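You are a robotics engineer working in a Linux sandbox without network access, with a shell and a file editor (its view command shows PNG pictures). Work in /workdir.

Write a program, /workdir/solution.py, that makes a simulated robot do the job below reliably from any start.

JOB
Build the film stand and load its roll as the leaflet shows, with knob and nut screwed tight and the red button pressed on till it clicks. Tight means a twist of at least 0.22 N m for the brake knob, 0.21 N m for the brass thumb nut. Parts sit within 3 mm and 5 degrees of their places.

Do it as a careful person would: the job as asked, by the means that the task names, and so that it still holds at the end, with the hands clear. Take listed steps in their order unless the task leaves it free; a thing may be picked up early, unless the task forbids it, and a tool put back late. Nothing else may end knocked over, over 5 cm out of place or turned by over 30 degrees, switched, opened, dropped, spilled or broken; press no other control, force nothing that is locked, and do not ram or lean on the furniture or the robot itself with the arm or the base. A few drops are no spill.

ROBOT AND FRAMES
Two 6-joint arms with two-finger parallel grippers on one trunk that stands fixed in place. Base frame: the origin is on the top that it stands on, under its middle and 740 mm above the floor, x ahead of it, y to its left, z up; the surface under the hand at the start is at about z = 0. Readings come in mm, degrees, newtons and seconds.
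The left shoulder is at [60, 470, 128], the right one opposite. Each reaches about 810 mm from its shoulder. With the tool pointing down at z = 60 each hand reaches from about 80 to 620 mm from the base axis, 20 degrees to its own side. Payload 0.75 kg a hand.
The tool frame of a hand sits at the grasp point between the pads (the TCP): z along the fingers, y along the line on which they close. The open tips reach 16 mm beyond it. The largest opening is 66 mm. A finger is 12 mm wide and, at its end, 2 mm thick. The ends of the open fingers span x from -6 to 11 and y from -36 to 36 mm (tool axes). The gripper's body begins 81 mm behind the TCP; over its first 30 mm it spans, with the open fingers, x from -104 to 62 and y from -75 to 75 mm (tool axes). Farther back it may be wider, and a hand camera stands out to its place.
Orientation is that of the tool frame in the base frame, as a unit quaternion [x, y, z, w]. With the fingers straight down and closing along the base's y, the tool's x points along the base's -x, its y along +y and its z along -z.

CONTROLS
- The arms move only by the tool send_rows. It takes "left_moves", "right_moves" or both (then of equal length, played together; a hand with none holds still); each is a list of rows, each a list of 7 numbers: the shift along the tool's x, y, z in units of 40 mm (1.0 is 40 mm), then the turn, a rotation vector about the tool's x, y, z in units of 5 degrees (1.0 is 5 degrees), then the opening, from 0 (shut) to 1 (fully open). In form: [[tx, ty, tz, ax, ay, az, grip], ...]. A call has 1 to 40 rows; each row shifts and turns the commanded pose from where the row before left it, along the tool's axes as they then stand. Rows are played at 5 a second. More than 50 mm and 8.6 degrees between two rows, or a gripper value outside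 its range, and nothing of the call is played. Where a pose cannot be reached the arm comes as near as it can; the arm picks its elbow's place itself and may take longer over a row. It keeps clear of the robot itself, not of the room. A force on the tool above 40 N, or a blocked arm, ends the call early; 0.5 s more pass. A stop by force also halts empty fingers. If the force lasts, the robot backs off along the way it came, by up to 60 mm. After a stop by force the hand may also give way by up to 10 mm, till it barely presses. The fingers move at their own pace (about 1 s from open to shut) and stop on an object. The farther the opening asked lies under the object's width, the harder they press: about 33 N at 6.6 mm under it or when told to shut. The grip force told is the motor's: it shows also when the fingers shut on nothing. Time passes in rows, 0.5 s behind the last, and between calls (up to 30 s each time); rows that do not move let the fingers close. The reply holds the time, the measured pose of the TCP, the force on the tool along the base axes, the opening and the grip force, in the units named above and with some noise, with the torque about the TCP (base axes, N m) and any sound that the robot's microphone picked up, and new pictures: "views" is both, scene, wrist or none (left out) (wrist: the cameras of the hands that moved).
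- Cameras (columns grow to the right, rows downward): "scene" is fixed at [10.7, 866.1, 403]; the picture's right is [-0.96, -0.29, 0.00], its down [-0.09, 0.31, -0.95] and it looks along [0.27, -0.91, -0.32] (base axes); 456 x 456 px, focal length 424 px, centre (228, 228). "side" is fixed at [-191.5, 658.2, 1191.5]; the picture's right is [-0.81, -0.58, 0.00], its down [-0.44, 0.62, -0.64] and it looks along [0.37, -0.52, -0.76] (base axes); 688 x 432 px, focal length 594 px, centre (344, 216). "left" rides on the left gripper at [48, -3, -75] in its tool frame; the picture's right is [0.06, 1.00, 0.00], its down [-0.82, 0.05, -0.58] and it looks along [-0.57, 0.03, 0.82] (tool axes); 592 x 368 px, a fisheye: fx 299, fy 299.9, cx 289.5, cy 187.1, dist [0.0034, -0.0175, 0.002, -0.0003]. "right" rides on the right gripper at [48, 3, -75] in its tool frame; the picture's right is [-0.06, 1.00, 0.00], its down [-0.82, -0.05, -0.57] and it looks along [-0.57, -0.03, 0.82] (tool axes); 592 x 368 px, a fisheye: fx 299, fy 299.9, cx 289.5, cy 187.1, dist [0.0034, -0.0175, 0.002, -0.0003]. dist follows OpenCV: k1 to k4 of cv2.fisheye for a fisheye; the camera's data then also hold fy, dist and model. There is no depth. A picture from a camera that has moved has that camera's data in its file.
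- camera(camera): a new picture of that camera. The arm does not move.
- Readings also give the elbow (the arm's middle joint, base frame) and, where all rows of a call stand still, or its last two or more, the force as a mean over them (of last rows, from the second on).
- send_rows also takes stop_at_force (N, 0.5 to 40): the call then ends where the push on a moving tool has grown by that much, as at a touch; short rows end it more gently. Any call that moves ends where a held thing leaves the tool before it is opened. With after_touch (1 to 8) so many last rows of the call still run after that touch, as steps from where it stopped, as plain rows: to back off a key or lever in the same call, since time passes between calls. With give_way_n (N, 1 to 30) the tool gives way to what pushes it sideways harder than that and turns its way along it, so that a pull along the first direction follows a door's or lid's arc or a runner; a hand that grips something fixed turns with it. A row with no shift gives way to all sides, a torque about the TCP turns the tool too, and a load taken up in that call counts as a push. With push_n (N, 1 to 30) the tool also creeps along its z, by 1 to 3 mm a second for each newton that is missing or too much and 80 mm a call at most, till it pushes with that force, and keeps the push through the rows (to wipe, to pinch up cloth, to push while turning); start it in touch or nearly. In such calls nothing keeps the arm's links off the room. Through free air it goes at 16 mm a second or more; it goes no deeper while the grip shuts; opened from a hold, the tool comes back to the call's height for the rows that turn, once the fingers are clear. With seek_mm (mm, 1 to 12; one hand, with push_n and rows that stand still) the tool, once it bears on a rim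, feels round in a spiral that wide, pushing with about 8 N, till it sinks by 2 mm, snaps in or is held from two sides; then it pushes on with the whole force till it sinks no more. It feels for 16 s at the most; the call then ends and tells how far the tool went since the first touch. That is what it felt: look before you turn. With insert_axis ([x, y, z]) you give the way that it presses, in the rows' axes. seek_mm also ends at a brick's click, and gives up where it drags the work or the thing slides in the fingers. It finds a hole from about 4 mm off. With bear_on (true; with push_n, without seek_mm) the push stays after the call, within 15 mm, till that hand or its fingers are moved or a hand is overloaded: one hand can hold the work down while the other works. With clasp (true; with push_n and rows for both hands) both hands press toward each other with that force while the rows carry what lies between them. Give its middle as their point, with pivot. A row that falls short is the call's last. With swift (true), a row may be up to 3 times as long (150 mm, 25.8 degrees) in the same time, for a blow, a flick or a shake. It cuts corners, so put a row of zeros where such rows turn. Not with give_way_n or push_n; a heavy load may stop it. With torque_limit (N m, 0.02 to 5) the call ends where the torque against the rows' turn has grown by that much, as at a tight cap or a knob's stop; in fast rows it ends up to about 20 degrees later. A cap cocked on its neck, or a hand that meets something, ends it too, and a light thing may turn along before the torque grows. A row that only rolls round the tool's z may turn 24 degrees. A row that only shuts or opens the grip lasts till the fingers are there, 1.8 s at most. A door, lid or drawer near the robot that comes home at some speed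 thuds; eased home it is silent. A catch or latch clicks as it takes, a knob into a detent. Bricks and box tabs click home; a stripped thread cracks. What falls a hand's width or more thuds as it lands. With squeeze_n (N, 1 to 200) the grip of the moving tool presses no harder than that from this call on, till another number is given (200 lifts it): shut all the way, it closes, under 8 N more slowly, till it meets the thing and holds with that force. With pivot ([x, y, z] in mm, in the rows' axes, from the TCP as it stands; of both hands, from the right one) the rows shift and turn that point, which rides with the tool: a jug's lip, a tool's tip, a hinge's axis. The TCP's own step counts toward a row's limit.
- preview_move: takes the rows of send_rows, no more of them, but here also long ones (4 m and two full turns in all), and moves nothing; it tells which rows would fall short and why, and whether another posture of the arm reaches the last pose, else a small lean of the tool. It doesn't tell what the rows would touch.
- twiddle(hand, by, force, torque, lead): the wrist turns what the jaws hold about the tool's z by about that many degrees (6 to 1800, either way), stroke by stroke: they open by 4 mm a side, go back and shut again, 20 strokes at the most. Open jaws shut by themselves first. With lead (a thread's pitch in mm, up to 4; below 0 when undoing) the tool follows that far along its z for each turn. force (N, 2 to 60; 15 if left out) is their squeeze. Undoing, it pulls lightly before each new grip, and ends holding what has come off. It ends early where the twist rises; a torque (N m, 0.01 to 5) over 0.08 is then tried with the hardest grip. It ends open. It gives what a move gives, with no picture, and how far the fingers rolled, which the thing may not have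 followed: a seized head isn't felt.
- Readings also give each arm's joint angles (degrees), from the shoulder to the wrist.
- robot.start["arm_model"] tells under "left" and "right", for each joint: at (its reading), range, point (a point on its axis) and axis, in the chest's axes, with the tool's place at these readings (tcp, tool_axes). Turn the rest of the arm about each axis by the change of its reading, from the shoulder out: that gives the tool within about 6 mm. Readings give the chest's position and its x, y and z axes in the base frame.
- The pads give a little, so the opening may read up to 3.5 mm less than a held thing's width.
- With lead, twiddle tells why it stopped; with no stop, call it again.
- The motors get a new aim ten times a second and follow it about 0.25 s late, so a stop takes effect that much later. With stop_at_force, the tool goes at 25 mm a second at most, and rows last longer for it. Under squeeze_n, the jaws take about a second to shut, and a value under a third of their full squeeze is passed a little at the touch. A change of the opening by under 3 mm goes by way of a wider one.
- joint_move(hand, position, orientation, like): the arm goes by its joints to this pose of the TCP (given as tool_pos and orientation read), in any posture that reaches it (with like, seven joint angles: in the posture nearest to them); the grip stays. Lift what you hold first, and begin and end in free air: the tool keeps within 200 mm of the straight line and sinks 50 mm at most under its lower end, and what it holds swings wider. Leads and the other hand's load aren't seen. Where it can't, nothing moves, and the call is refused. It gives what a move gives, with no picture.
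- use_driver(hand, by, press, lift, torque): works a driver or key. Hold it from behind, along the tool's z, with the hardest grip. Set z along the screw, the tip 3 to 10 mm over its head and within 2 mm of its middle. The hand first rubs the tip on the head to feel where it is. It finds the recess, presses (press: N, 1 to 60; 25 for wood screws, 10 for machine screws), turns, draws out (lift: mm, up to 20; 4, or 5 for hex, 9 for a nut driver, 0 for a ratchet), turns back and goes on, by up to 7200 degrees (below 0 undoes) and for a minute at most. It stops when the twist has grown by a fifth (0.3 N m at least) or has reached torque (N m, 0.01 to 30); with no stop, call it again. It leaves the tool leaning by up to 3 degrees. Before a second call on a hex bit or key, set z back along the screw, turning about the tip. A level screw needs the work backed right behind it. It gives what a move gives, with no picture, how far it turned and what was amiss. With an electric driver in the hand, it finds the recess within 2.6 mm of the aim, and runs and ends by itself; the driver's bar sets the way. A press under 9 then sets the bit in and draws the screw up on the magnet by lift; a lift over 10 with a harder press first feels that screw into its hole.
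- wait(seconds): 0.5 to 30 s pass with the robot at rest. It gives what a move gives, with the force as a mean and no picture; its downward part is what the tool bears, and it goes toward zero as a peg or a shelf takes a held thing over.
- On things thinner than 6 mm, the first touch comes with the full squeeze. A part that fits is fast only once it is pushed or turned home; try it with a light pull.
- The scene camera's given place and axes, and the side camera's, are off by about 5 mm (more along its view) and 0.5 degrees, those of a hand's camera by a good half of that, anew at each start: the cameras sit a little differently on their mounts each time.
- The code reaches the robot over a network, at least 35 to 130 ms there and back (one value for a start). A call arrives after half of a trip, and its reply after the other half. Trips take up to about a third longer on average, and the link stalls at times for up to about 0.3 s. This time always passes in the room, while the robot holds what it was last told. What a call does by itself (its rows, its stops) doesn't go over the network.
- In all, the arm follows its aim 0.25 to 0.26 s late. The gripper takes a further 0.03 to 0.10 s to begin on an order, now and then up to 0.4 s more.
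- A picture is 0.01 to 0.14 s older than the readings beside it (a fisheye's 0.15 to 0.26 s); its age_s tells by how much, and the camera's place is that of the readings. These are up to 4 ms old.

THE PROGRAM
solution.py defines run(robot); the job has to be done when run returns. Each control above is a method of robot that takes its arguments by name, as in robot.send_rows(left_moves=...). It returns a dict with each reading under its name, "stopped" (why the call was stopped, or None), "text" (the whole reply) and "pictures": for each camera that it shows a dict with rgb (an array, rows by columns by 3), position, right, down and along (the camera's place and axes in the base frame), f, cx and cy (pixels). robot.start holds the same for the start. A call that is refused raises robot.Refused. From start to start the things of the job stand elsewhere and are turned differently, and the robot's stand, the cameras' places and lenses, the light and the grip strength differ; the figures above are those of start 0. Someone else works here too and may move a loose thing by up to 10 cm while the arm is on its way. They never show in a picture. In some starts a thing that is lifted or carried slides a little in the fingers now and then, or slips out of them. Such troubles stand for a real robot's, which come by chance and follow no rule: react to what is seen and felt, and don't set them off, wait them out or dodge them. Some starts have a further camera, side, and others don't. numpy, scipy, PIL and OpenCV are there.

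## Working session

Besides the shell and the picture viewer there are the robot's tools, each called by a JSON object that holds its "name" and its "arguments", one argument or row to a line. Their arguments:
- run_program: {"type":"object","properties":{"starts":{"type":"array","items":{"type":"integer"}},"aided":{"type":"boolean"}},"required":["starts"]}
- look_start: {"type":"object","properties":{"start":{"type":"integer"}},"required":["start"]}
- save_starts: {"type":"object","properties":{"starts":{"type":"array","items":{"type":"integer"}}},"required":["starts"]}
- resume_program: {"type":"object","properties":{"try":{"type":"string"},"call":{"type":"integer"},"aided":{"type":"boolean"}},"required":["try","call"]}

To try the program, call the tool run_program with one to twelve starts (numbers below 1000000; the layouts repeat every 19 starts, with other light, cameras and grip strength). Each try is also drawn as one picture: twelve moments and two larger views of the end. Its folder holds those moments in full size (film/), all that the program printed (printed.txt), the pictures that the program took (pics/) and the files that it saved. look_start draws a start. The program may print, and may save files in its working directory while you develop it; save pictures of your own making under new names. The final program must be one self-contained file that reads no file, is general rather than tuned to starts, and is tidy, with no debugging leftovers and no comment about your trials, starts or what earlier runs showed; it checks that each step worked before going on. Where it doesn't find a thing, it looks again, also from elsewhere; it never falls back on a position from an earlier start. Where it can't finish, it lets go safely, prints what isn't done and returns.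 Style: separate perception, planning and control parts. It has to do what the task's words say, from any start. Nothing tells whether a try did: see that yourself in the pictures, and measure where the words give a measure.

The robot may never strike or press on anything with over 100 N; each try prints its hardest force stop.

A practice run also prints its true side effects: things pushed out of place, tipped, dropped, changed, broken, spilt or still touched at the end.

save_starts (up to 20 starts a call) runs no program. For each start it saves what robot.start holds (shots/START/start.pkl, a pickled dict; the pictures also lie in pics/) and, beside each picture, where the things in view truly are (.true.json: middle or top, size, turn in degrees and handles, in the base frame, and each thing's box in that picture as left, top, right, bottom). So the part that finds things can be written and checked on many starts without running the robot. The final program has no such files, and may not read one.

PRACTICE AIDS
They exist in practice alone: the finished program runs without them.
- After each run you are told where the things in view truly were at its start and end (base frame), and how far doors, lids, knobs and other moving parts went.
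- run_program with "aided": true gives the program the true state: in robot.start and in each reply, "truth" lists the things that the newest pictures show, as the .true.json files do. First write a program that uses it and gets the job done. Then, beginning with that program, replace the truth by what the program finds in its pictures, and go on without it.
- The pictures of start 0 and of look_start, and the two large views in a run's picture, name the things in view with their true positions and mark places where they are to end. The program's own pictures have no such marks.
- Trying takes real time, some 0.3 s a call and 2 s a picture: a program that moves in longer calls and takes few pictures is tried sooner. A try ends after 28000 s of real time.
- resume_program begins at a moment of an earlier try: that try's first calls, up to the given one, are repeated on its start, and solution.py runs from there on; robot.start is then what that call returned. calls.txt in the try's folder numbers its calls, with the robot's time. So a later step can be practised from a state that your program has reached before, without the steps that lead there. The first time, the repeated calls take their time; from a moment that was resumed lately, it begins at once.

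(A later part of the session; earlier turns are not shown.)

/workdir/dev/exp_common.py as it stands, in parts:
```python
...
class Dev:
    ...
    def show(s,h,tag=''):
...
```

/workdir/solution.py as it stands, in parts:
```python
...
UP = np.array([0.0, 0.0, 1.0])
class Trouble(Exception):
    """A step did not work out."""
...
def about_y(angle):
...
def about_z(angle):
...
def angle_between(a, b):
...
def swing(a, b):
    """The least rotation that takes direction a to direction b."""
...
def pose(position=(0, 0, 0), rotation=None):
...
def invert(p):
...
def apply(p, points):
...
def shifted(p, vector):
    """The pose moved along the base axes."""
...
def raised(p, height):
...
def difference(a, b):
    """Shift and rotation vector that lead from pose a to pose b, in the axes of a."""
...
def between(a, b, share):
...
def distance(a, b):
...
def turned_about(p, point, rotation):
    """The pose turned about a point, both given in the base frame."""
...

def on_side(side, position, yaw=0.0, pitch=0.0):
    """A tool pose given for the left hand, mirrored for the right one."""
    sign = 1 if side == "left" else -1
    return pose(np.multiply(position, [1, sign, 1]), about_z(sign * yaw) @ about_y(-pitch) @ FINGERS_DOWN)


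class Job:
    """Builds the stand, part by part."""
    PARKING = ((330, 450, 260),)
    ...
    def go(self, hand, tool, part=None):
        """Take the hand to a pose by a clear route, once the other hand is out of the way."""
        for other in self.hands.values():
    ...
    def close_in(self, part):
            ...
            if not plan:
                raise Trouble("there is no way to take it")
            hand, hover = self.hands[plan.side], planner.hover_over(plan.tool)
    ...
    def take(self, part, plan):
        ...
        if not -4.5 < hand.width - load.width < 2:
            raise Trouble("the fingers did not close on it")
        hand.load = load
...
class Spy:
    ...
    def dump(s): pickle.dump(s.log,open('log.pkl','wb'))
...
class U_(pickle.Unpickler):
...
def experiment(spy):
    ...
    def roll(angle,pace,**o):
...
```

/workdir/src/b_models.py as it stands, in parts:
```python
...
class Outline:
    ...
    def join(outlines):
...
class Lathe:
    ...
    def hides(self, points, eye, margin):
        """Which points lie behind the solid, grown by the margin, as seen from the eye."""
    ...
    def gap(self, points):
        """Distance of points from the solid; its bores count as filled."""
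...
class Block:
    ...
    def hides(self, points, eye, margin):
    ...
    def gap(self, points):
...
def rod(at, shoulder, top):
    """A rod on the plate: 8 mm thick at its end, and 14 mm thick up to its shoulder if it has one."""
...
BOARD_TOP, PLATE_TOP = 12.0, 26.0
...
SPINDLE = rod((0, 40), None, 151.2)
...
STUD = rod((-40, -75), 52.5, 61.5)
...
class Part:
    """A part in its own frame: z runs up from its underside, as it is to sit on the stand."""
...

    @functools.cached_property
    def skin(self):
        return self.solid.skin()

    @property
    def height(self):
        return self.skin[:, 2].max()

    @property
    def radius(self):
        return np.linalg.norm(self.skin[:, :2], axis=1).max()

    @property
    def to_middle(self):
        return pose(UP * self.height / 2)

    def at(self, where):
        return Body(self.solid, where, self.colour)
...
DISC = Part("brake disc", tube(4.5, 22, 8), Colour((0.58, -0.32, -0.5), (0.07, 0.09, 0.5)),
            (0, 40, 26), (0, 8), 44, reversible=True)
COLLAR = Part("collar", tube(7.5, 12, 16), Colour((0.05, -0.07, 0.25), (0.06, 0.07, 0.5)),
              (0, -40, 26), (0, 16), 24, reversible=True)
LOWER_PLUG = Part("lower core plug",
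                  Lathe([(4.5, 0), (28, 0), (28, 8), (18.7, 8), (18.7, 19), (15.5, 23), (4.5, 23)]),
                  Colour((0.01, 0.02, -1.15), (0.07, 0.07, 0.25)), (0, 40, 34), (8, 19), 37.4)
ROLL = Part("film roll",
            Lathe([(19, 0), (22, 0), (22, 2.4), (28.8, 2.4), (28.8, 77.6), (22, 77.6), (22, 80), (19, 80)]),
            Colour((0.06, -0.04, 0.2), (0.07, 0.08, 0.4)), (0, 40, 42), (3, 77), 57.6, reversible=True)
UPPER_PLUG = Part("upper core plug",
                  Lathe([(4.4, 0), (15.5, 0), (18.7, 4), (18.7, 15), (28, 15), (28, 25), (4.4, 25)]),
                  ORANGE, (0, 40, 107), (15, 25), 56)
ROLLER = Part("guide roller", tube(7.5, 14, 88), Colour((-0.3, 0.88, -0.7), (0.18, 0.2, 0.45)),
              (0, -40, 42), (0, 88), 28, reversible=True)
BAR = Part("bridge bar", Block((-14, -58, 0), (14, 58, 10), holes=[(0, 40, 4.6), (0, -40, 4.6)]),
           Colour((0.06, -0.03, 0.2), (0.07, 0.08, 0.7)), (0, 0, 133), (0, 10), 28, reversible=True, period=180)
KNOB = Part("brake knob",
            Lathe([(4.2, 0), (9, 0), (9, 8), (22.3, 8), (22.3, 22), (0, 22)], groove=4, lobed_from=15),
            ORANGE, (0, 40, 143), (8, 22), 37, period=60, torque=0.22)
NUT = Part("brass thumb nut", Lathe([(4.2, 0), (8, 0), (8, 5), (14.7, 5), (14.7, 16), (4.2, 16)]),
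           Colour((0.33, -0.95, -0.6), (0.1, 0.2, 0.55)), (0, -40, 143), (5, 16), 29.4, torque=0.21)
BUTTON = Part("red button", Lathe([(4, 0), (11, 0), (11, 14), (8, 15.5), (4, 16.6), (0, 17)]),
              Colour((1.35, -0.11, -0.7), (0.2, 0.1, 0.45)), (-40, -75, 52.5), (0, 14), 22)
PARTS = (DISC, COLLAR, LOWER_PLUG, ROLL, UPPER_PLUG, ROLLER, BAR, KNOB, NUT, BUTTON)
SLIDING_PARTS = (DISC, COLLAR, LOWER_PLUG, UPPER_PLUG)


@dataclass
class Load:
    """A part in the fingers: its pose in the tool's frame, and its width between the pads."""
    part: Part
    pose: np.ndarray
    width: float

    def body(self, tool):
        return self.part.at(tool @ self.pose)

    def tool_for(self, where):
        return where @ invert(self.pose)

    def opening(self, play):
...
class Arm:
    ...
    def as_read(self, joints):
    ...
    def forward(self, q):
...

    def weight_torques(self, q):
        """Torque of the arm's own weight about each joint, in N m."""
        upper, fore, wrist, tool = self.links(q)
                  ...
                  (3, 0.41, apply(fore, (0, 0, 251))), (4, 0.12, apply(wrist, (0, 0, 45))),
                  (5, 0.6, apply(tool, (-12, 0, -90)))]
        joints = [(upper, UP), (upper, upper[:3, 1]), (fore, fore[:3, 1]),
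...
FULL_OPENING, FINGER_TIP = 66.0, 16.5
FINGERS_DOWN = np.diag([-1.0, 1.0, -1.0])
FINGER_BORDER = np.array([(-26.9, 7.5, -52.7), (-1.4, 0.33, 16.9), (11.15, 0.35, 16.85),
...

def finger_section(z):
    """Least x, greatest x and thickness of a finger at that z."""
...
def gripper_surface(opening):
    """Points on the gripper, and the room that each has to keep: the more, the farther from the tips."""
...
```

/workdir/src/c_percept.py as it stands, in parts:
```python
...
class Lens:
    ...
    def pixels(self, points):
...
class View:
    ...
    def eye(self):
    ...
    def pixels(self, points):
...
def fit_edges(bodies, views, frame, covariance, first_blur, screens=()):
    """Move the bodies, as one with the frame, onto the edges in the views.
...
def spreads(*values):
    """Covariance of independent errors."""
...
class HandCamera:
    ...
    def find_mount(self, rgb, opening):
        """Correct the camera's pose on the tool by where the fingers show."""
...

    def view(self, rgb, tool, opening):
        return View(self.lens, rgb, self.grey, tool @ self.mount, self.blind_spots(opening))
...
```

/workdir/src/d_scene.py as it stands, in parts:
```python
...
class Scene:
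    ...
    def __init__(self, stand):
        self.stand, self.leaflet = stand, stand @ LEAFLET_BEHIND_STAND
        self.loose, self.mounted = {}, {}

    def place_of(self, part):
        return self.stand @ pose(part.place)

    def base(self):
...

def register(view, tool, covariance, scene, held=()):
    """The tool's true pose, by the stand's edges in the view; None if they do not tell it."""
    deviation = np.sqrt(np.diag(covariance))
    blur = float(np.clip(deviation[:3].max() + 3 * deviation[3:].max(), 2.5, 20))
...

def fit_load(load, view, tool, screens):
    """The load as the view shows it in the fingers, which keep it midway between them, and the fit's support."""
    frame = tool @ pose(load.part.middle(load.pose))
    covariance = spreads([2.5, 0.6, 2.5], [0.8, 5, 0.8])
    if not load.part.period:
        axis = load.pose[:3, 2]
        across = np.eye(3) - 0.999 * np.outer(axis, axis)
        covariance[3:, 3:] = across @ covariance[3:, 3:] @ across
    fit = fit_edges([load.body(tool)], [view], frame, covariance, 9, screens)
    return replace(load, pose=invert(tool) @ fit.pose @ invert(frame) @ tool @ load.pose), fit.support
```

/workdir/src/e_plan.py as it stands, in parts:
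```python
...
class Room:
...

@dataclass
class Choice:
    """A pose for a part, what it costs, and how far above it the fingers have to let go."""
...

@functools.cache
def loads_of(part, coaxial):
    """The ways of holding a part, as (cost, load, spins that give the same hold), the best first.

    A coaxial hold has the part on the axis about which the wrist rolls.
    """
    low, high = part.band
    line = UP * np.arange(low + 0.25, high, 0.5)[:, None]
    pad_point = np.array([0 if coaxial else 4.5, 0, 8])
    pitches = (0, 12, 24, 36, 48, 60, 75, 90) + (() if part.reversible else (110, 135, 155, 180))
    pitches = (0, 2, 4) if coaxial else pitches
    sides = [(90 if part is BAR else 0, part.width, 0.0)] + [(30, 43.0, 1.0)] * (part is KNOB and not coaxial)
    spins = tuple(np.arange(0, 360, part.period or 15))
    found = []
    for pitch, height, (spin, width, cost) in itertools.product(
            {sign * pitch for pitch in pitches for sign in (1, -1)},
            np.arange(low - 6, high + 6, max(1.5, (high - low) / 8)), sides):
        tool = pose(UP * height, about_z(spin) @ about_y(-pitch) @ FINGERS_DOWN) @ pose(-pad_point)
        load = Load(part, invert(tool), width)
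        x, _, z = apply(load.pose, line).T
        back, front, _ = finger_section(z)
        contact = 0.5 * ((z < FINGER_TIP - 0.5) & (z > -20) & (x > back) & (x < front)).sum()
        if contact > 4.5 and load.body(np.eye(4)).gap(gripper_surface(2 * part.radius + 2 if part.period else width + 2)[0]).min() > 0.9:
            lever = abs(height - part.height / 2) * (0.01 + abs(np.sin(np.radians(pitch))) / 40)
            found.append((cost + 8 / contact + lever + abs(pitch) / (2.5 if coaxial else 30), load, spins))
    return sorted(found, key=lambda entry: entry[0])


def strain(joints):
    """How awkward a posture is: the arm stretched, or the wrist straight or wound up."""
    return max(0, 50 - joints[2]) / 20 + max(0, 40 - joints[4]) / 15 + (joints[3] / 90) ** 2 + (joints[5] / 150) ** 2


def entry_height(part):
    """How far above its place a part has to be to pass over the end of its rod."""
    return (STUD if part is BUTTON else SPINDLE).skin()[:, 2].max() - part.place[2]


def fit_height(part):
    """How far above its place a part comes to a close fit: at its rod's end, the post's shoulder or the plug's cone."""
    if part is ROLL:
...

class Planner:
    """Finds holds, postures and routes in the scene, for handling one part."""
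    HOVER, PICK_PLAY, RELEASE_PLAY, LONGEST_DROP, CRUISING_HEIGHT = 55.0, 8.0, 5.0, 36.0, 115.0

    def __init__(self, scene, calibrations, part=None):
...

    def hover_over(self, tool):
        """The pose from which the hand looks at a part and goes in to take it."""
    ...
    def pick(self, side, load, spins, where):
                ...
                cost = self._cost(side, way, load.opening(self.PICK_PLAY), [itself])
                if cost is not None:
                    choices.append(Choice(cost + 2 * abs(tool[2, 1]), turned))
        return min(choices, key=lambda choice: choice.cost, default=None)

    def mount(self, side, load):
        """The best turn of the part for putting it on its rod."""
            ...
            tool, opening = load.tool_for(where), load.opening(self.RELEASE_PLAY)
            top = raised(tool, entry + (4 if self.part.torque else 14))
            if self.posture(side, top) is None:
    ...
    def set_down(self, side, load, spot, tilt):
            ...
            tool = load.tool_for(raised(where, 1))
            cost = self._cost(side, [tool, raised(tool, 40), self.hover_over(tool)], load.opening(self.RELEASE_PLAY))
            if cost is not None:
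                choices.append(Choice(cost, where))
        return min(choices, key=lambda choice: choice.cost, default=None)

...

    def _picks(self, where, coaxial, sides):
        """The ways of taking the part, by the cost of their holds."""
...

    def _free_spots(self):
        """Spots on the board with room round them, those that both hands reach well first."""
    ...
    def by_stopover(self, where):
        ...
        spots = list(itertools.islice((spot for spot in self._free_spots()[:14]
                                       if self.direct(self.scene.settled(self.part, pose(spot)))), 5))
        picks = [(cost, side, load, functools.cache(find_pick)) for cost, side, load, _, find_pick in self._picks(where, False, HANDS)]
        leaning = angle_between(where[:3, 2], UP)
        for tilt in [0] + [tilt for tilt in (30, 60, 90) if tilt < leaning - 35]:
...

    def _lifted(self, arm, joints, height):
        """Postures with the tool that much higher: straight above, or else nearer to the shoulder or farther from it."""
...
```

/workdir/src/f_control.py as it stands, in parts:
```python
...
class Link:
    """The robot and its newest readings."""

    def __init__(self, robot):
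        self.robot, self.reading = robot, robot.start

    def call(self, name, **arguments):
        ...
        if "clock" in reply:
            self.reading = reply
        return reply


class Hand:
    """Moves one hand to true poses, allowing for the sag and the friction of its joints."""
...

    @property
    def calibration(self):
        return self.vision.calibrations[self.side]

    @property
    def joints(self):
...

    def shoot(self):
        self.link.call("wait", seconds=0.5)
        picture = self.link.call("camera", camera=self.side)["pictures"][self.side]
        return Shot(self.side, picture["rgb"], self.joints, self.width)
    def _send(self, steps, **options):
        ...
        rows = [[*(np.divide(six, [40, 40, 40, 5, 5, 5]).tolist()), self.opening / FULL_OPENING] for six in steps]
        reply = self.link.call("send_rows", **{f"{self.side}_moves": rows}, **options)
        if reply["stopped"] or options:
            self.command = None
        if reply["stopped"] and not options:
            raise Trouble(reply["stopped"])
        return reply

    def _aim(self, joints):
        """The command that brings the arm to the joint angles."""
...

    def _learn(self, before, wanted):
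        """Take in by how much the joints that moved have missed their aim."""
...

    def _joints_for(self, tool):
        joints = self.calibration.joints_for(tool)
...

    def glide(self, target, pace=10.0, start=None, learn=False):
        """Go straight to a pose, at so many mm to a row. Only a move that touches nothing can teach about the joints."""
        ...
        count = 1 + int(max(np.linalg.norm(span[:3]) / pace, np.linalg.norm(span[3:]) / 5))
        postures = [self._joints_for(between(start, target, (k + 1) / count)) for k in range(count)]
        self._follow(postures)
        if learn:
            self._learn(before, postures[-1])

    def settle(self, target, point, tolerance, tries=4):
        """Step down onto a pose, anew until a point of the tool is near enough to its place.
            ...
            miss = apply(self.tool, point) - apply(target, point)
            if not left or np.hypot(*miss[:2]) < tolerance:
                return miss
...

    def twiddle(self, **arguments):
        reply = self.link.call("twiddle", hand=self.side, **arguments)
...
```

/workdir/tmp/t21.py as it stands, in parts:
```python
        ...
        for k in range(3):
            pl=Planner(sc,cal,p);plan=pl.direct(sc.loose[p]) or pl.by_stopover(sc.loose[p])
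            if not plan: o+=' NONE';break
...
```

```bash
cd /workdir && wc -l src/*.py && sed -n '/^def loads_of/,/^def strain/p' src/e_plan.py | head -5 && sed -n '/def line_up/,$p' src/g_job.py
```

```text
  116 src/a_geometry.py
  433 src/b_models.py
  289 src/c_percept.py
  305 src/d_scene.py
  270 src/e_plan.py
  157 src/f_control.py
  137 src/g_job.py
 1707 total
def loads_of(part, coaxial):
    """The ways of holding a part, as (cost, load, spins that give the same hold), the best first.

    A coaxial hold has the part on the axis about which the wrist rolls.
    """
    def line_up(self, hand):
        """Hold the load over its rod. Gives its place, and the tool's pose that would put it there."""
        part = hand.load.part
        choice = self.planner(part).mount(hand.side, hand.load)
        if not choice:
            raise Trouble("it cannot be put on as it is held")
        self.go(hand, raised(hand.load.tool_for(choice.where), entry_height(part) + 14), part)
        self.inspect_load(hand)
        return choice, follow(part, hand.tool, hand.held, choice.where)

    def enter(self, hand, goal, depth):
        """Bring the load that deep into its close fit, feeling for the hole if it lands on the rim."""
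        part = hand.load.part
        gate = raised(goal, fit_height(part))

        def is_in():
            return hand.held[2, 3] < part.place[2] + fit_height(part) - depth

        if fit_height(part) < entry_height(part):
            hand.glide(raised(gate, 14), pace=6, learn=True)
        hand.settle(raised(gate, 6), hand.load.pose[:3, 3], tolerance=0.7)
        hand.glide(raised(gate, -9), pace=3, start=raised(gate, 6))
        if not is_in():
            hand.glide(raised(gate, 3))
            hand.seek(force=6, reach=5)
        return is_in()

    def release(self, hand):
        hand.set_opening(hand.load.opening(Planner.RELEASE_PLAY))
        hand.load = None


def follow(part, tool, before, after):
    """The tool pose moved as the part has moved; a round part's own turn does not count."""
    if part.period:
        spin = difference(before, after)[5]
        return after @ pose(rotation=about_z(-part.period * round(spin / part.period))) @ invert(before) @ tool
    middle = part.middle(before)
    return shifted(turned_about(tool, middle, swing(before[:3, 2], after[:3, 2])), part.middle(after) - middle)
```

```bash
cd /workdir && mkdir -p bak && cp -r src bak/src_1 && python3 - <<'E'
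def sub(f,a,b,n=1):
    s=open(f).read();assert s.count(a)>=1,(f,a);open(f,'w').write(s.replace(a,b) if n==0 else s.replace(a,b,n))
def cut(f,a,b,new=''):
    s=open(f).read();i=s.index(a);j=s.index(b,i) if b else len(s);open(f,'w').write(s[:i]+new+s[j:]);return s[i:j]
# ---------------- models
f='src/b_models.py'
cut('src/e_plan.py','def entry_height(part)','class Planner:')
sub(f,'''SLIDING_PARTS = (DISC, COLLAR, LOWER_PLUG, UPPER_PLUG)
''','''SLIDING_PARTS = (DISC, COLLAR, LOWER_PLUG, UPPER_PLUG)
FASTENERS = (KNOB, NUT, BUTTON)
THREAD_LENGTH = 5.7


def entry_height(part):
    """How far above its place a part has to be to pass over the end of its rod."""
    return (STUD if part is BUTTON else SPINDLE).slabs[:, 1].max() - part.place[2]


def fit_height(part):
    """How far above its place a part comes to a close fit: at its rod's end, the post's shoulder or the plug's cone."""
    if part is ROLL:
        return LOWER_PLUG.place[2] + LOWER_PLUG.height - part.place[2]
    return BAR.place[2] - part.place[2] if part in (COLLAR, ROLLER) else entry_height(part)
''')
sub(f,'''    def weight_torques(self, q):
        """Torque of the arm's own weight about each joint, in N m."""''','''    def weight_torques(self, q, borne=0.0):
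        """Torque about each joint, in N m, of the arm's own weight, less the newtons that are borne under the tool."""''')
sub(f,'(5, 0.6, apply(tool, (-12, 0, -90)))]','(5, 0.6, apply(tool, (-12, 0, -90))), (5, -borne / 9.81, apply(tool, (4, 0, 8)))]')
sub(f,'''def finger_section(z):''','''def on_side(side, position, yaw=0.0, pitch=0.0):
    """A tool pose given for the left hand, mirrored for the right one."""
    sign = 1 if side == "left" else -1
    return pose(np.multiply(position, [1, sign, 1]), about_z(sign * yaw) @ about_y(-pitch) @ FINGERS_DOWN)


def finger_section(z):''')
# ---------------- perception
f='src/c_percept.py'
sub(f,'''    def view(self, rgb, tool, opening):''','''    @functools.cached_property
    def _free_round(self):
        """For each pixel, how far the nearest blind spot or border is while the fingers are open."""
        return cv2.distanceTransform(np.pad(np.uint8(~self.blind_spots(FULL_OPENING)), 1), cv2.DIST_L2, 3)

    def would_show(self, tool, points, screens=()):
        """How well a part at each of the points would show with the tool at that pose, from 0 to 1."""
        camera = tool @ self.mount
        local = apply(invert(camera), points)
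        columns, rows = np.clip(self.lens.pixels(local).round().astype(int) + 1, 0, self.lens.size + 1).T
        reach = np.linalg.norm(local, axis=1)
        shown = self._free_round[rows, columns] * reach / self.lens.focal[0] > 22
        for screen in screens:
            shown &= ~screen.hides(points, camera[:3, 3], 2.0)
        return shown * np.clip((520 - reach) / 250, 0, 1)

    def view(self, rgb, tool, opening):''')
f='src/d_scene.py'
sub(f,'''        self.loose, self.mounted = {}, {}

    def place_of(self, part):
        return self.stand @ pose(part.place)
''','''        self.loose, self.mounted, self.last_seen = {}, {}, {}

    def place_of(self, part):
        return self.stand @ pose(part.place)

    def height_on_rod(self, part):
        return self.mounted[part][2, 3] - part.place[2]

    def forget(self, part):
        """The part is not where it was thought to be."""
        self.last_seen[part] = part.middle(self.loose.pop(part) if part in self.loose else self.mounted.pop(part))

    def with_mounted(self, parts):
        """The scene as it will be once these parts are on."""
        later = copy.copy(self)
        later.loose = {part: where for part, where in self.loose.items() if part not in parts}
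        later.mounted = {part: self.place_of(part) for part in parts}
        return later
''')
sub(f,'''

def register(view''','''
    def work_area(self):
        """Points all over the ground where a part may lie, at about the height of one."""
        points = np.array([point for point in np.mgrid[30:720:20, -550:551:20, :1].reshape(3, -1).T if self.is_work_area(point)])
        return points + UP * (self.ground(points)[:, None] + 12)


def register(view''')
sub(f,'''@dataclass
class Shot:''','''def find_on_rod(part, view, scene):
    """The part's pose on its rod, at its place or above it; None if the view does not show it there."""
    place, screens = scene.place_of(part), scene.rods() + scene.furniture() + scene.parts(but=part)
    for height in np.arange(0, entry_height(part), 5.5):
        fit = max((fit_part(part, raised(place, height) @ pose(rotation=about_z(spin)), [view], (1, 1, 4), 1, 10, screens)
                   for spin in ((0, 20, 40) if part is KNOB else (0,))), key=lambda fit: fit.support)
        off = difference(place, fit.pose)
        if fit.support > 0.7 and fit.count >= 18 and np.hypot(*off[:2]) < 4 and off[2] > -3.5:
            return place @ pose(UP * off[2] * (off[2] > 3.2), about_z(off[5] * (part is KNOB)))
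    return None


@dataclass
class Shot:''')
cut(f,'def fit_load(',None,'''def fit_load(load, view, tool, screens):
    """The load as the view shows it in the fingers, which keep it midway between them, and the fit's support.

    If it does not show as it was taken, it is looked for slid and swung between the pads.
    """
    def fit_from(x, z, pitch):
        start = shifted(turned_about(load.pose, (4.5, 0, 8), about_y(pitch)), (x, 0, z))
        frame = tool @ pose(load.part.middle(start))
        covariance = spreads([2.5, 0.6, 2.5], [0.8, 5, 0.8])
        if not load.part.period:
            across = np.eye(3) - 0.999 * np.outer(start[:3, 2], start[:3, 2])
            covariance[3:, 3:] = across @ covariance[3:, 3:] @ across
        fit = fit_edges([load.part.at(tool @ start)], [view], frame, covariance, 9, screens)
        return replace(load, pose=invert(tool) @ fit.pose @ invert(frame) @ tool @ start), fit.support

    first = fit_from(0, 0, 0)
    if first[1] > 0.75:
        return first
    others = itertools.starmap(fit_from, itertools.product((-5, 0, 5), (-4, 4), (-16, 0, 16)))
    best = max(others, key=lambda result: result[1])
    return best if best[1] > first[1] + 0.04 else first
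''')
# ---------------- planning
f='src/e_plan.py'
cut(f,'@functools.cache\ndef loads_of','def strain','''@functools.cache
def loads_of(part):
    """The ways of holding a part, as (cost, load), the best first."""
    low, high = part.band
    line = UP * np.arange(low + 0.25, high, 0.5)[:, None]
    pitches = (0, 12, 24, 36, 48, 60, 75, 90) + (() if part.reversible else (110, 135, 155, 180))
    sides = [(90 if part is BAR else 0, part.width, 0.0)] + [(30, 43.0, 1.0)] * (part is KNOB)
    found = []
    for pitch, height, (spin, width, cost) in itertools.product(
            sorted({sign * pitch for pitch in pitches for sign in (1, -1)}),
            np.arange(low - 6, high + 6, max(1.5, (high - low) / 8)), sides):
        tool = pose(UP * height, about_z(spin) @ about_y(-pitch) @ FINGERS_DOWN) @ pose(-PAD_MIDDLE)
        load = Load(part, invert(tool), width)
        x, _, z = apply(load.pose, line).T
        back, front, _ = finger_section(z)
        contact = 0.5 * ((z < FINGER_TIP - 0.5) & (z > -20) & (x > back) & (x < front)).sum()
        gripper, _ = gripper_surface(2 + (2 * part.radius if part.period else width))
        if contact > 4.5 and load.body(np.eye(4)).gap(gripper).min() > 0.9:
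            lever = abs(height - part.height / 2) * (0.01 + abs(np.sin(np.radians(pitch))) / 40)
            found.append((cost + 8 / contact + lever + abs(pitch) / 30, load))
    return sorted(found, key=lambda entry: entry[0])


def follow(part, tool, before, after):
    """The tool pose moved as the part has moved; a turn after which the part looks alike does not count."""
    if part.period:
        spin = difference(before, after)[5]
        return after @ pose(rotation=about_z(-part.period * round(spin / part.period))) @ invert(before) @ tool
    middle = part.middle(before)
    return shifted(turned_about(tool, middle, swing(before[:3, 2], after[:3, 2])), part.middle(after) - middle)


def hover_over(tool):
    """The pose from which the hand looks at a part and goes in to take it."""
    return tool @ pose(-UP * 55)


def turning_opening(part):
    """The opening at which the fingers swing round a screwed part without touching it."""
    return round(2 * part.radius + 16)


''')
sub('src/b_models.py','FINGERS_DOWN = np.diag','PAD_MIDDLE = np.array([4.5, 0, 8])\nFINGERS_DOWN = np.diag')
sub('src/b_models.py','apply(tool, (4, 0, 8))','apply(tool, PAD_MIDDLE)')
sub('src/d_scene.py','(4.5, 0, 8)','PAD_MIDDLE')
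sub(f,'''    HOVER, PICK_PLAY, RELEASE_PLAY, LONGEST_DROP, CRUISING_HEIGHT = 55.0, 8.0, 5.0, 36.0, 115.0
''','''    PICK_PLAY, RELEASE_PLAY = 8.0, 5.0
    OVER_ROD, LONGEST_DROP, CRUISING_HEIGHT, TURNING_HEIGHT = 14.0, 36.0, 115.0, 23.0
''')
cut(f,'    def hover_over(self, tool):','    def mount(','''    def pick_cost(self, side, load, tool):
        """The cost of going in to take the part at that pose of the tool; None if it cannot be done."""
        if tool[2, 2] > -0.45:
            return None
        way = [tool, between(tool, hover_over(tool), 0.4), hover_over(tool), raised(tool, 40)]
        cost = self._cost(side, way, load.opening(self.PICK_PLAY), [Room([load.body(tool)], table=False)])
        return None if cost is None else cost + 2 * abs(tool[2, 1])

    def pick(self, side, load, where):
        """The best turn of a lying part's frame for taking it with that hold."""
        turns = [where @ pose(rotation=about_z(spin)) for spin in np.arange(0, 360, self.part.period or 15)]
        return cheapest(Choice(self.pick_cost(side, load, load.tool_for(turned)), turned) for turned in turns)

''')
sub(f,'''@dataclass
class Plan:''','''def cheapest(choices):
    return min((choice for choice in choices if choice.cost is not None), key=lambda choice: choice.cost, default=None)


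@dataclass
class Plan:''')
sub(f,'top = raised(tool, entry + (4 if self.part.torque else 14))','top = raised(tool, entry + self.OVER_ROD)')
sub(f,'''                if cost is not None:
                    choices.append(Choice(cost + drop / 40, where, drop))
        return min(choices, key=lambda choice: choice.cost, default=None)''','''                if cost is not None:
                    choices.append(Choice(cost + drop / 40, where, drop))
        return cheapest(choices)''')
sub(f,'''            cost = self._cost(side, [tool, raised(tool, 40), self.hover_over(tool)], load.opening(self.RELEASE_PLAY))
            if cost is not None:
                choices.append(Choice(cost, where))
        return min(choices, key=lambda choice: choice.cost, default=None)''','''            way = [tool, raised(tool, 40), hover_over(tool)]
            choices.append(Choice(self._cost(side, way, load.opening(self.RELEASE_PLAY)), where))
        return cheapest(choices)''')
cut(f,'    def _picks(','    def _free_spots','''    def _picks(self, where):
        """The ways of taking the part, by the cost of their holds; each is worked out only when it is asked for."""
        for (cost, load), side, frame in itertools.product(loads_of(self.part), HANDS, self._frames(where)):
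            yield cost, side, load, functools.cache(functools.partial(self.pick, side, load, frame))

    def can_take(self, where):
        return any(find_pick() for *_, find_pick in self._picks(where))

    def direct(self, where, first_found=False):
        """The best plan that takes the part from where it lies onto its rod in one hold."""
        best = None
        for cost, side, load, find_pick in self._picks(where):
            if best and (first_found or cost + 0.8 > best.cost):
                break
            pick = find_pick()
            mount = pick and self.mount(side, load)
            if mount and (not best or cost + pick.cost + mount.cost < best.cost):
                best = Plan(cost + pick.cost + mount.cost, side, load, load.tool_for(pick.where))
        return best

''')
sub(f,'if self.direct(self.scene.settled(self.part, pose(spot)))), 5))','if self.direct(self.scene.settled(self.part, pose(spot)), first_found=True)), 5))')
sub(f,'''        picks = [(cost, side, load, functools.cache(find_pick)) for cost, side, load, _, find_pick in self._picks(where, False, HANDS)]
        leaning = angle_between(where[:3, 2], UP)''','''        picks, leaning = list(self._picks(where)), angle_between(where[:3, 2], UP)''')
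sub(f,'''    def _lifted(''','''    def resting_place(self, side, load):
        """Where the hand can set down what it holds: upright, or as nearly so as it can be."""
        for tilt, spot in itertools.product((0, 30, 60, 90, 135, 180), self._free_spots()[:12]):
            if down := self.set_down(side, load, spot, tilt):
                return down.where
        raise Trouble("there is no place to set it down")

    def turning(self, part):
        """The hand that best turns a part on its rod, and the pose in which it grips it."""
        centre, turned = raised(self.scene.place_of(part), self.TURNING_HEIGHT)[:3, 3], self.scene.mounted[part][:3, :3]
        tools = [pose(centre, turned @ about_z(spin) @ FINGERS_DOWN) for spin in range(0, 360, 60)]
        best = cheapest(Plan(self._cost(side, [tool, raised(tool, 10)], turning_opening(part)), side, None, tool)
                        for side in HANDS for tool in tools)
        if not best:
            raise Trouble("no hand can turn it")
        return best.side, best.tool

    def lookout(self, cameras, spots, weights):
        """The hand and the pose from which the spots show best by their weights, and how well each shows from there."""
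        options = [(side, on_side(side, position, yaw, pitch=-15)) for side in HANDS for yaw in range(-90, 91, 45)
                   for position in itertools.product(range(120, 520, 95), range(20, 440, 100), (190, 260))]
        options.sort(key=lambda option: -cameras[option[0]].would_show(option[1], spots) @ weights)
        clear = (option for option in options if self._cost(option[0], [option[1], raised(option[1], -12)], FULL_OPENING) is not None)
        screens = self.scene.furniture() + self.scene.parts(but=self.part)
        return max(((side, tool, cameras[side].would_show(tool, spots, screens)) for side, tool in itertools.islice(clear, 24)),
                   key=lambda option: option[2] @ weights)

    def _lifted(''')
sub('tmp/t21.py','plan=pl.direct','plan=pl.direct')
# ---------------- control
f='src/f_control.py'
sub(f,'''    """The robot and its newest readings."""

    def __init__(self, robot):
        self.robot, self.reading = robot, robot.start
''','''    """The robot, its newest readings, and the sounds that it has heard."""

    def __init__(self, robot):
        self.robot, self.reading, self.sounds = robot, robot.start, ""
''')
sub(f,'''            self.reading = reply
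''','''            self.reading = reply
        self.sounds += str(reply.get("heard", ""))
''')
sub(f,'''    def shoot(self):''','''    @property
    def has_lost_load(self):
        return self.width < 0.6 * self.load.width

    def shoot(self):''')
cut(f,'    def _aim(','    def _learn(','''    def _aim(self, joints, push=0.0):
        """The command that brings the arm to the joint angles, pushing straight down with so many newtons."""
        aim = joints - self.SAG * self.arm.weight_torques(joints, push) + self.lead * self.FRICTION + self.bias
        return self.arm.forward(aim)

    def relax(self):
        """Command the present pose outright: the hand stops pushing, and the rows that follow start from a known command."""
        self.lead, self.bias = np.zeros(6), np.zeros(6)
        command = self._aim(self.joints)
        self.link.call("joint_move", hand=self.side, position=command[:3, 3].tolist(), like=self.arm.as_read(self.joints),
                       orientation=Rotation.from_matrix(command[:3, :3]).as_quat().tolist())
        self.command = command

    def _follow(self, postures, push=0.0):
        """Pass through the postures, one to a row, each joint led in the way that it turns."""
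        if self.command is None:
            self.relax()
        steps, last = [], self.joints
        for joints in [*postures, postures[-1]]:
            turning = abs(joints - last) > 0.06
            self.lead = np.where(turning, np.sign(joints - last), self.lead)
            last = np.where(turning, joints, last)
            before, self.command = self.command, self._aim(joints, push)
            steps += portions(before, self.command)
        for first in range(0, len(steps), self.MOST_ROWS):
            self._send(steps[first:first + self.MOST_ROWS])

''')
sub(f,'''class Hand:''','''def portions(start, end):
    """The steps from one pose to another, each short enough for a row."""
    span = difference(start, end)
    count = 1 + int(max(np.linalg.norm(span[:3]) / 48, np.linalg.norm(span[3:]) / 8.4))
    poses = [between(start, end, k / count) for k in range(count + 1)]
    return [difference(a, b) for a, b in zip(poses, poses[1:])]


class Hand:''')
sub(f,'''        reply = self.link.call("send_rows", **{f"{self.side}_moves": rows}, **options)
        if reply["stopped"] or options:
            self.command = None
        if reply["stopped"] and not options:
            raise Trouble(reply["stopped"])
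        return reply
''','''        command, self.command = self.command, None
        reply = self.link.call("send_rows", **{f"{self.side}_moves": rows}, **options)
        if self.load and self.has_lost_load:
            raise Trouble("it has slipped out of the fingers")
        if reply["stopped"] and not options:
            raise Trouble(reply["stopped"])
        if not options:
            self.command = command
        return reply
''')
sub(f,'start=None, learn=False):','start=None, learn=False, push=0.0):')
sub(f,'''        self._follow(postures)
        if learn''','''        self._follow(postures, push)
        if learn''')
sub(f,'''    def settle(self, target, point, tolerance, tries=4):''','''    def settle(self, target, point, sideways, upright=np.inf, tries=4):''')
sub(f,'if not left or np.hypot(*miss[:2]) < tolerance:','if not left or (np.hypot(*miss[:2]) < sideways and abs(miss[2]) < upright):')
cut(f,'    def twiddle(',None,'''    def roll(self, angle, pace, **options):
        """Turn the wrist about the tool's z, clockwise as seen from behind, by so many degrees to a row."""
        count = 1 + int(abs(angle) / pace)
        if self.command is not None:
            self.command = self.command @ pose(rotation=about_z(angle))
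        return self._send([[0, 0, 0, 0, 0, angle / count]] * count + [[0] * 6] * 2, **options)

    def twist_on(self, angle):
        """Roll on a little, and give the torque that then stands against the roll, in N m."""
        return -np.dot(self.roll(angle, pace=3)[f"{self.side}_wrist_torque"], self.tool[:3, 2])
''')
E
cat > src/g_job.py <<'E'


# ======================================================================================
# The job
# ======================================================================================

class Handler:
    """Moves the hands about the bench: to look for parts, to take them and to set them down."""
    PARKING = (330, 450, 260)
    LOOKOUTS = (((330, 110, 270), -50, 0), ((170, 190, 270), -10, -15), ((290, 230, 270), 0, -15),
                ((400, 230, 260), 0, -10), ((490, 250, 220), 10, 0))
    MOST_LOOKS = 14

    def __init__(self, robot):
        self.link, self.vision, self.scene = Link(robot), Vision(robot.start), None
        self.hands = {side: Hand(self.link, side, self.vision) for side in HANDS}
        self.parked = set()

    def planner(self, part=None):
        return Planner(self.scene, self.vision.calibrations, part)

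    def _travel(self, hand, tool):
        end = hand.joints_for(tool)
        if self.scene is None:
            hand.travel([end])
        else:
            hand.travel(self.planner().route(hand.side, hand.joints, end, round(max(hand.width, hand.opening)), hand.load))

    def go(self, hand, tool):
        """Take the hand to a pose by a clear route, once the other hand is out of the way."""
        for other in self.hands.values():
            if other is not hand:
                self.park(other)
        self.parked.discard(hand.side)
        self._travel(hand, tool)

    def park(self, hand):
        if hand.side not in self.parked:
            self._travel(hand, on_side(hand.side, self.PARKING))
            self.parked.add(hand.side)

    def look(self, hand):
        return self.vision.see(hand.shoot(), self.scene, hand.load)

    def look_round(self, spots, weights, part=None):
        """Views of the spots, each from where the weighty ones that have shown least so far show best."""
        while True:
            side, tool, shown = self.planner(part).lookout(self.vision.cameras, spots, weights)
            self.hands[side].opening = FULL_OPENING
            self.go(self.hands[side], tool)
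            yield self.look(self.hands[side])
            weights = weights * (1 - 0.85 * shown)

    def survey(self):
        """Find the stand and the parts."""
        shots = []
        for side, hand in self.hands.items():
            self.vision.cameras[side].find_mount(self.link.robot.start["pictures"][side]["rgb"], FULL_OPENING)
            for lookout in self.LOOKOUTS:
                self.go(hand, on_side(side, *lookout))
                shots.append(hand.shoot())
        self.scene, views = self.vision.first_scene(shots)
        find_parts(PARTS, views, self.scene)
        spots = self.scene.work_area()
        shown = [self.vision.cameras[shot.side].would_show(self.vision.tool_in(shot), spots, self.scene.parts()) for shot in shots]
        self._search(PARTS, spots, np.prod(1 - 0.85 * np.array(shown), axis=0), self.scene.stand[:3, 3], reach=350)

    def _search(self, parts, spots, weights, centre, reach):
        """Look round till the parts are found, most of all within reach of the centre."""
        near = np.exp(-0.5 * (np.linalg.norm((spots - centre)[:, :2], axis=1) / reach) ** 2)
        views = self.look_round(spots, weights * (0.02 + near))
        for _ in range(self.MOST_LOOKS):
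            if all(part in self.scene.loose for part in parts):
                return
            find_parts(parts, [next(views)], self.scene)

    def search(self, part):
        spots = self.scene.work_area()
        self._search([part], spots, np.ones(len(spots)), self.scene.last_seen.get(part, self.scene.stand[:3, 3]), reach=80)
        if part not in self.scene.loose:
            raise Trouble("it is nowhere to be seen")

    def close_in(self, part, plan):
        """Look at the part from where the plan goes in. Gives the plan fitted to it; None if it has to be made anew."""
        hand, expected = self.hands[plan.side], self.scene.loose[part]
        hand.opening = FULL_OPENING
        self.go(hand, hover_over(plan.tool))
        view = self.look(hand)
        sighting = sight(part, expected, [view], self.scene, 5, 6)
        if sighting.support < 0.62:
            self.scene.forget(part)
            find_parts([part], [view], self.scene)
            return None
        self.scene.loose[part] = sighting.pose
        tool = follow(part, plan.tool, expected, sighting.pose)
        change = max(np.linalg.norm(part.middle(sighting.pose) - part.middle(expected)), np.linalg.norm(difference(plan.tool, tool)[3:]))
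        if change < 2.5 or (change < 8 and self.planner(part).pick_cost(plan.side, plan.load, tool) is not None):
            return replace(plan, tool=tool)
        return None

    def grip(self, plan):
        """Go in from the hover and close on the part."""
        hand, part = self.hands[plan.side], plan.load.part
        hand.opening = plan.load.opening(Planner.PICK_PLAY)
        hand.glide(plan.tool @ pose(-UP * 30), learn=True)
        hand.glide(plan.tool @ pose(-UP * 12), pace=6, learn=True)
        hand.glide(plan.tool, pace=4)
        if distance(hand.tool, plan.tool) > 3:
            hand.settle(plan.tool, PAD_MIDDLE, sideways=3, upright=2, tries=3)
        if distance(hand.tool, plan.tool) > 5:
            raise Trouble("the fingers do not get round it")
        load = replace(plan.load, pose=invert(hand.tool) @ plan.tool @ plan.load.pose)
        load.pose[1, 3] -= part.middle(load.pose)[1]
        hand.set_opening(0)
        if not -4.5 < hand.width - load.width < (7 if part is KNOB else 2):
            raise Trouble("the fingers did not close on it")
        hand.load = load
        self.scene.forget(part)
        return hand

    def inspect_load(self, hand):
        """See how the part sits in the fingers; tells whether it could be made out."""
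        view = self.look(hand)
        load, support = fit_load(hand.load, view, hand.tool, self.scene.rods())
        if support > 0.58:
            hand.load = load
        return support > 0.58

    @staticmethod
    def release(hand):
        opening, hand.load = hand.load.opening(Planner.RELEASE_PLAY), None
        hand.relax()
        hand.set_opening(opening)

    def set_down(self, hand, where):
        part = hand.load.part
        self.go(hand, raised(hand.load.tool_for(where), 35))
        self.inspect_load(hand)
        goal = follow(part, hand.tool, hand.held, where)
        hand.glide(raised(goal, 14), learn=True)
        hand.glide(goal, pace=3, push=3)
        self.release(hand)
        self.scene.loose[part] = where
        hand.glide(hover_over(goal))

    def back_off(self, hand):
        """Draw the hand up out of whatever it is in; a part that it holds comes off its rod."""
        height = 45.0
        if hand.load and self.scene.ground(hand.held[:3, 3]) == PLATE_TOP:
            height = hand.load.part.place[2] + entry_height(hand.load.part) + Planner.OVER_ROD - hand.held[2, 3]
        elif not hand.load and hand.opening < hand.width + 3:
            hand.set_opening(min(FULL_OPENING, hand.width + 12))
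        hand.relax()
        for rise in np.arange(height, 0, -10):
            if self.planner().posture(hand.side, raised(hand.tool, rise)) is not None:
                hand.glide(raised(hand.tool, rise))
                break


class Job(Handler):
    """Builds the stand, part by part."""
    MOST_STEPS, MOST_TROUBLES = 30, 7
    FREE_TWIST, TWIST_MARGIN = 0.13, 0.18

    def __init__(self, robot):
        super().__init__(robot)
        self.checked, self.tight = set(), set()

    def build(self):
        self.survey()
        for k, part in enumerate(PARTS):
            if self.would_be_shut_in(part, PARTS[:k]):
                self.persist(part, self.move_aside, lambda part, before=PARTS[:k]: not self.would_be_shut_in(part, before))
        for part in PARTS:
            self.persist(part, self.advance, self.is_done)

    def persist(self, part, take_step, is_reached):
        """Take steps with a part till the aim is reached, setting things right after each trouble."""
        troubles = 0
        for _ in range(self.MOST_STEPS):
            try:
                take_step(part)
            except Trouble as trouble:
                print(f"{part.name}: {trouble}")
                troubles += 1
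                self.recover()
            if is_reached(part):
                return
            if troubles == self.MOST_TROUBLES:
                break
        raise Trouble(f"no way on was found with the {part.name}")

    def recover(self):
        """Get the hands free and empty."""
        for hand in self.hands.values():
            for _ in range(0 if hand.side in self.parked else 3):
                try:
                    self.free(hand)
                    break
                except Trouble as trouble:
                    print(f"{hand.side} hand: {trouble}")

    def free(self, hand):
        if hand.load and hand.has_lost_load:
            part, held, hand.load = hand.load.part, hand.held, None
            self.scene.last_seen[part] = part.middle(held)
            if np.hypot(*(held - self.scene.place_of(part))[:2, 3]) < 20:
                self.scene.mounted[part] = self.scene.place_of(part)
        self.back_off(hand)
        if hand.load:
            self.set_down(hand, self.planner(hand.load.part).resting_place(hand.side, hand.load))

    def would_be_shut_in(self, part, before):
        """Whether the part lies so near the stand that it cannot be taken once the parts before it are on."""
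        where = self.scene.loose.get(part)
        if where is None or distance(where, self.scene.stand) > 160:
            return False
        later = Planner(self.scene.with_mounted(before), self.vision.calibrations, part)
        return not later.can_take(where) and self.planner(part).can_take(where)

    def move_aside(self, part):
        self.carry(part, self.planner(part).by_stopover(self.scene.loose[part]))

    def is_done(self, part):
        if part not in self.checked or self.scene.height_on_rod(part) > 1:
            return False
        return part in self.tight or part not in FASTENERS

    def advance(self, part):
        """Take the next step with the part, by where it is now."""
        if part in self.scene.loose:
            planner, where = self.planner(part), self.scene.loose[part]
            self.carry(part, planner.direct(where) or planner.by_stopover(where))
        elif part not in self.scene.mounted:
            self.search(part)
        elif part not in self.checked:
            self.check(part)
        elif part.torque:
            self.screw(part)
        else:
            self.push_home(part)

    def carry(self, part, plan):
        """Take a loose part to its rod, or to its stopover."""
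        if not plan:
            self.scene.forget(part)
            raise Trouble("there is no way to take it")
        if plan := self.close_in(part, plan):
            hand = self.grip(plan)
            hand.glide(raised(hand.tool, 40))
            if plan.stopover is None:
                self.mount(hand)
            else:
                self.set_down(hand, plan.stopover)

    def line_up(self, hand):
        """Hold the load over its rod. Gives the choice of its place, and the tool's pose that would put it there."""
        part, choice = hand.load.part, None
        for _ in range(3):
            before, choice = hand.load, self.planner(part).mount(hand.side, hand.load) or choice
            if not choice:
                raise Trouble("it cannot be put on as it is held")
            self.go(hand, raised(before.tool_for(choice.where), entry_height(part) + Planner.OVER_ROD))
            if not self.inspect_load(hand):
                raise Trouble("it does not show in the fingers")
            if distance(before.pose, hand.load.pose) < 4 and angle_between(before.pose[:3, 2], hand.load.pose[:3, 2]) < 5:
                break
        return choice, follow(part, hand.tool, hand.held, choice.where)

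    @staticmethod
    def enter(hand, goal):
        """Bring the load into its close fit, feeling for the hole if it lands on the rim; tells whether it went in."""
        part = hand.load.part
        gate, (plunge, needed) = raised(goal, fit_height(part)), (9, 1.5) if part in FASTENERS else (12, 3.5)
        in_below = part.place[2] + fit_height(part) - needed
        if fit_height(part) < entry_height(part):
            hand.glide(raised(gate, 16), pace=6, learn=True)
        hand.settle(raised(gate, 7), hand.load.pose[:3, 3], sideways=0.7)
        hand.glide(raised(gate, -plunge), pace=3, start=raised(gate, 7))
        if hand.held[2, 3] > in_below:
            hand.glide(raised(gate, 3))
            hand.seek(force=6, reach=5)
        return hand.held[2, 3] < in_below

    def seat(self, hand, goal, drop):
        """Bring the load as far down its rod as the fingers can, let go and draw up."""
        part = hand.load.part
        height = THREAD_LENGTH if part.torque else drop
        hand.glide(raised(goal, height), pace=6)
        for force in () if drop else (8, 14, 20, 26, 32) if part is BUTTON else (6,):
            if "click" not in self.link.sounds:
                hand.glide(raised(goal, height - 1), push=force)
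        if part is BUTTON and "click" in self.link.sounds:
            self.tight.add(part)
        self.scene.mounted[part] = raised(self.scene.place_of(part), THREAD_LENGTH * bool(part.torque))
        self.release(hand)
        hand.glide(raised(goal, entry_height(part) + Planner.OVER_ROD), pace=12)

    def mount(self, hand):
        self.link.sounds = ""
        for _ in range(4):
            choice, goal = self.line_up(hand)
            if self.enter(hand, goal):
                return self.seat(hand, goal, choice.drop)
            self.back_off(hand)
        raise Trouble("it does not go onto its rod")

    def check(self, part):
        """See whether the part is on its rod, and how high: from where the hand is, then from elsewhere."""
        spots = apply(self.scene.mounted[part], part.skin * [1.3, 1.3, 1])
        here = (self.look(hand) for hand in self.hands.values() if hand.side not in self.parked)
        for view in itertools.islice(itertools.chain(here, self.look_round(spots, np.ones(len(spots)), part)), 4):
            if (where := find_on_rod(part, view, self.scene)) is not None:
                self.scene.mounted[part] = where
                self.checked.add(part)
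                return
        self.scene.forget(part)
        self.tight.discard(part)
        raise Trouble("it does not show on its rod")

    def push_home(self, part):
        """Take hold of a part that has not gone home on its rod, and push it down."""
        self.checked.discard(part)
        plan = self.planner(part).direct(self.scene.mounted[part])
        if not plan:
            raise Trouble("it has not gone home, and the fingers cannot get at it")
        drop = self.planner(part).mount(plan.side, plan.load).drop
        goal = raised(plan.tool, -self.scene.height_on_rod(part))
        self.hands[plan.side].opening = FULL_OPENING
        self.go(self.hands[plan.side], hover_over(plan.tool))
        self.look(self.hands[plan.side])
        self.seat(self.grip(plan), goal, drop)

    @staticmethod
    def regrip(hand, part, centre):
        """Open, turn the wrist back by whole lobes of the knob without touching, and grip anew on the rod's axis."""
        hand.set_opening(turning_opening(part))
        upright = pose(centre, swing(hand.tool[:3, 2], -UP) @ hand.tool[:3, :3])
        back = KNOB.period * ((hand.joints[5] + 160) // KNOB.period)
        hand.glide(raised(upright, 8))
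        hand.roll(-back, pace=24)
        hand.settle(upright @ pose(rotation=about_z(-back)), (0, 0, 0), sideways=0.9, upright=2.5, tries=5)
        hand.set_opening(0)
        if hand.width < part.width - 6:
            raise Trouble("the fingers did not close on it")

    def screw(self, part):
        """Run a part down its thread in long strokes, and then tighten it in small steps till the twist is well over its mark."""
        side, tool = self.planner().turning(part)
        hand, twists = self.hands[side], [0.0]
        self.checked.discard(part)
        hand.opening = turning_opening(part)
        self.go(hand, raised(tool, 10))
        self.look(hand)
        for _ in range(45):
            if hand.opening or hand.joints[5] > 152:
                self.regrip(hand, part, tool[:3, 3])
            if twists[-1] < self.FREE_TWIST:
                hand.roll(153 - hand.joints[5], pace=16, torque_limit=self.FREE_TWIST + 0.02)
            twists.append(hand.twist_on(5))
            if np.mean(twists[-2:]) > part.torque + self.TWIST_MARGIN:
                self.tight.add(part)
                self.scene.mounted[part] = self.scene.place_of(part)
                hand.relax()
                hand.set_opening(turning_opening(part))
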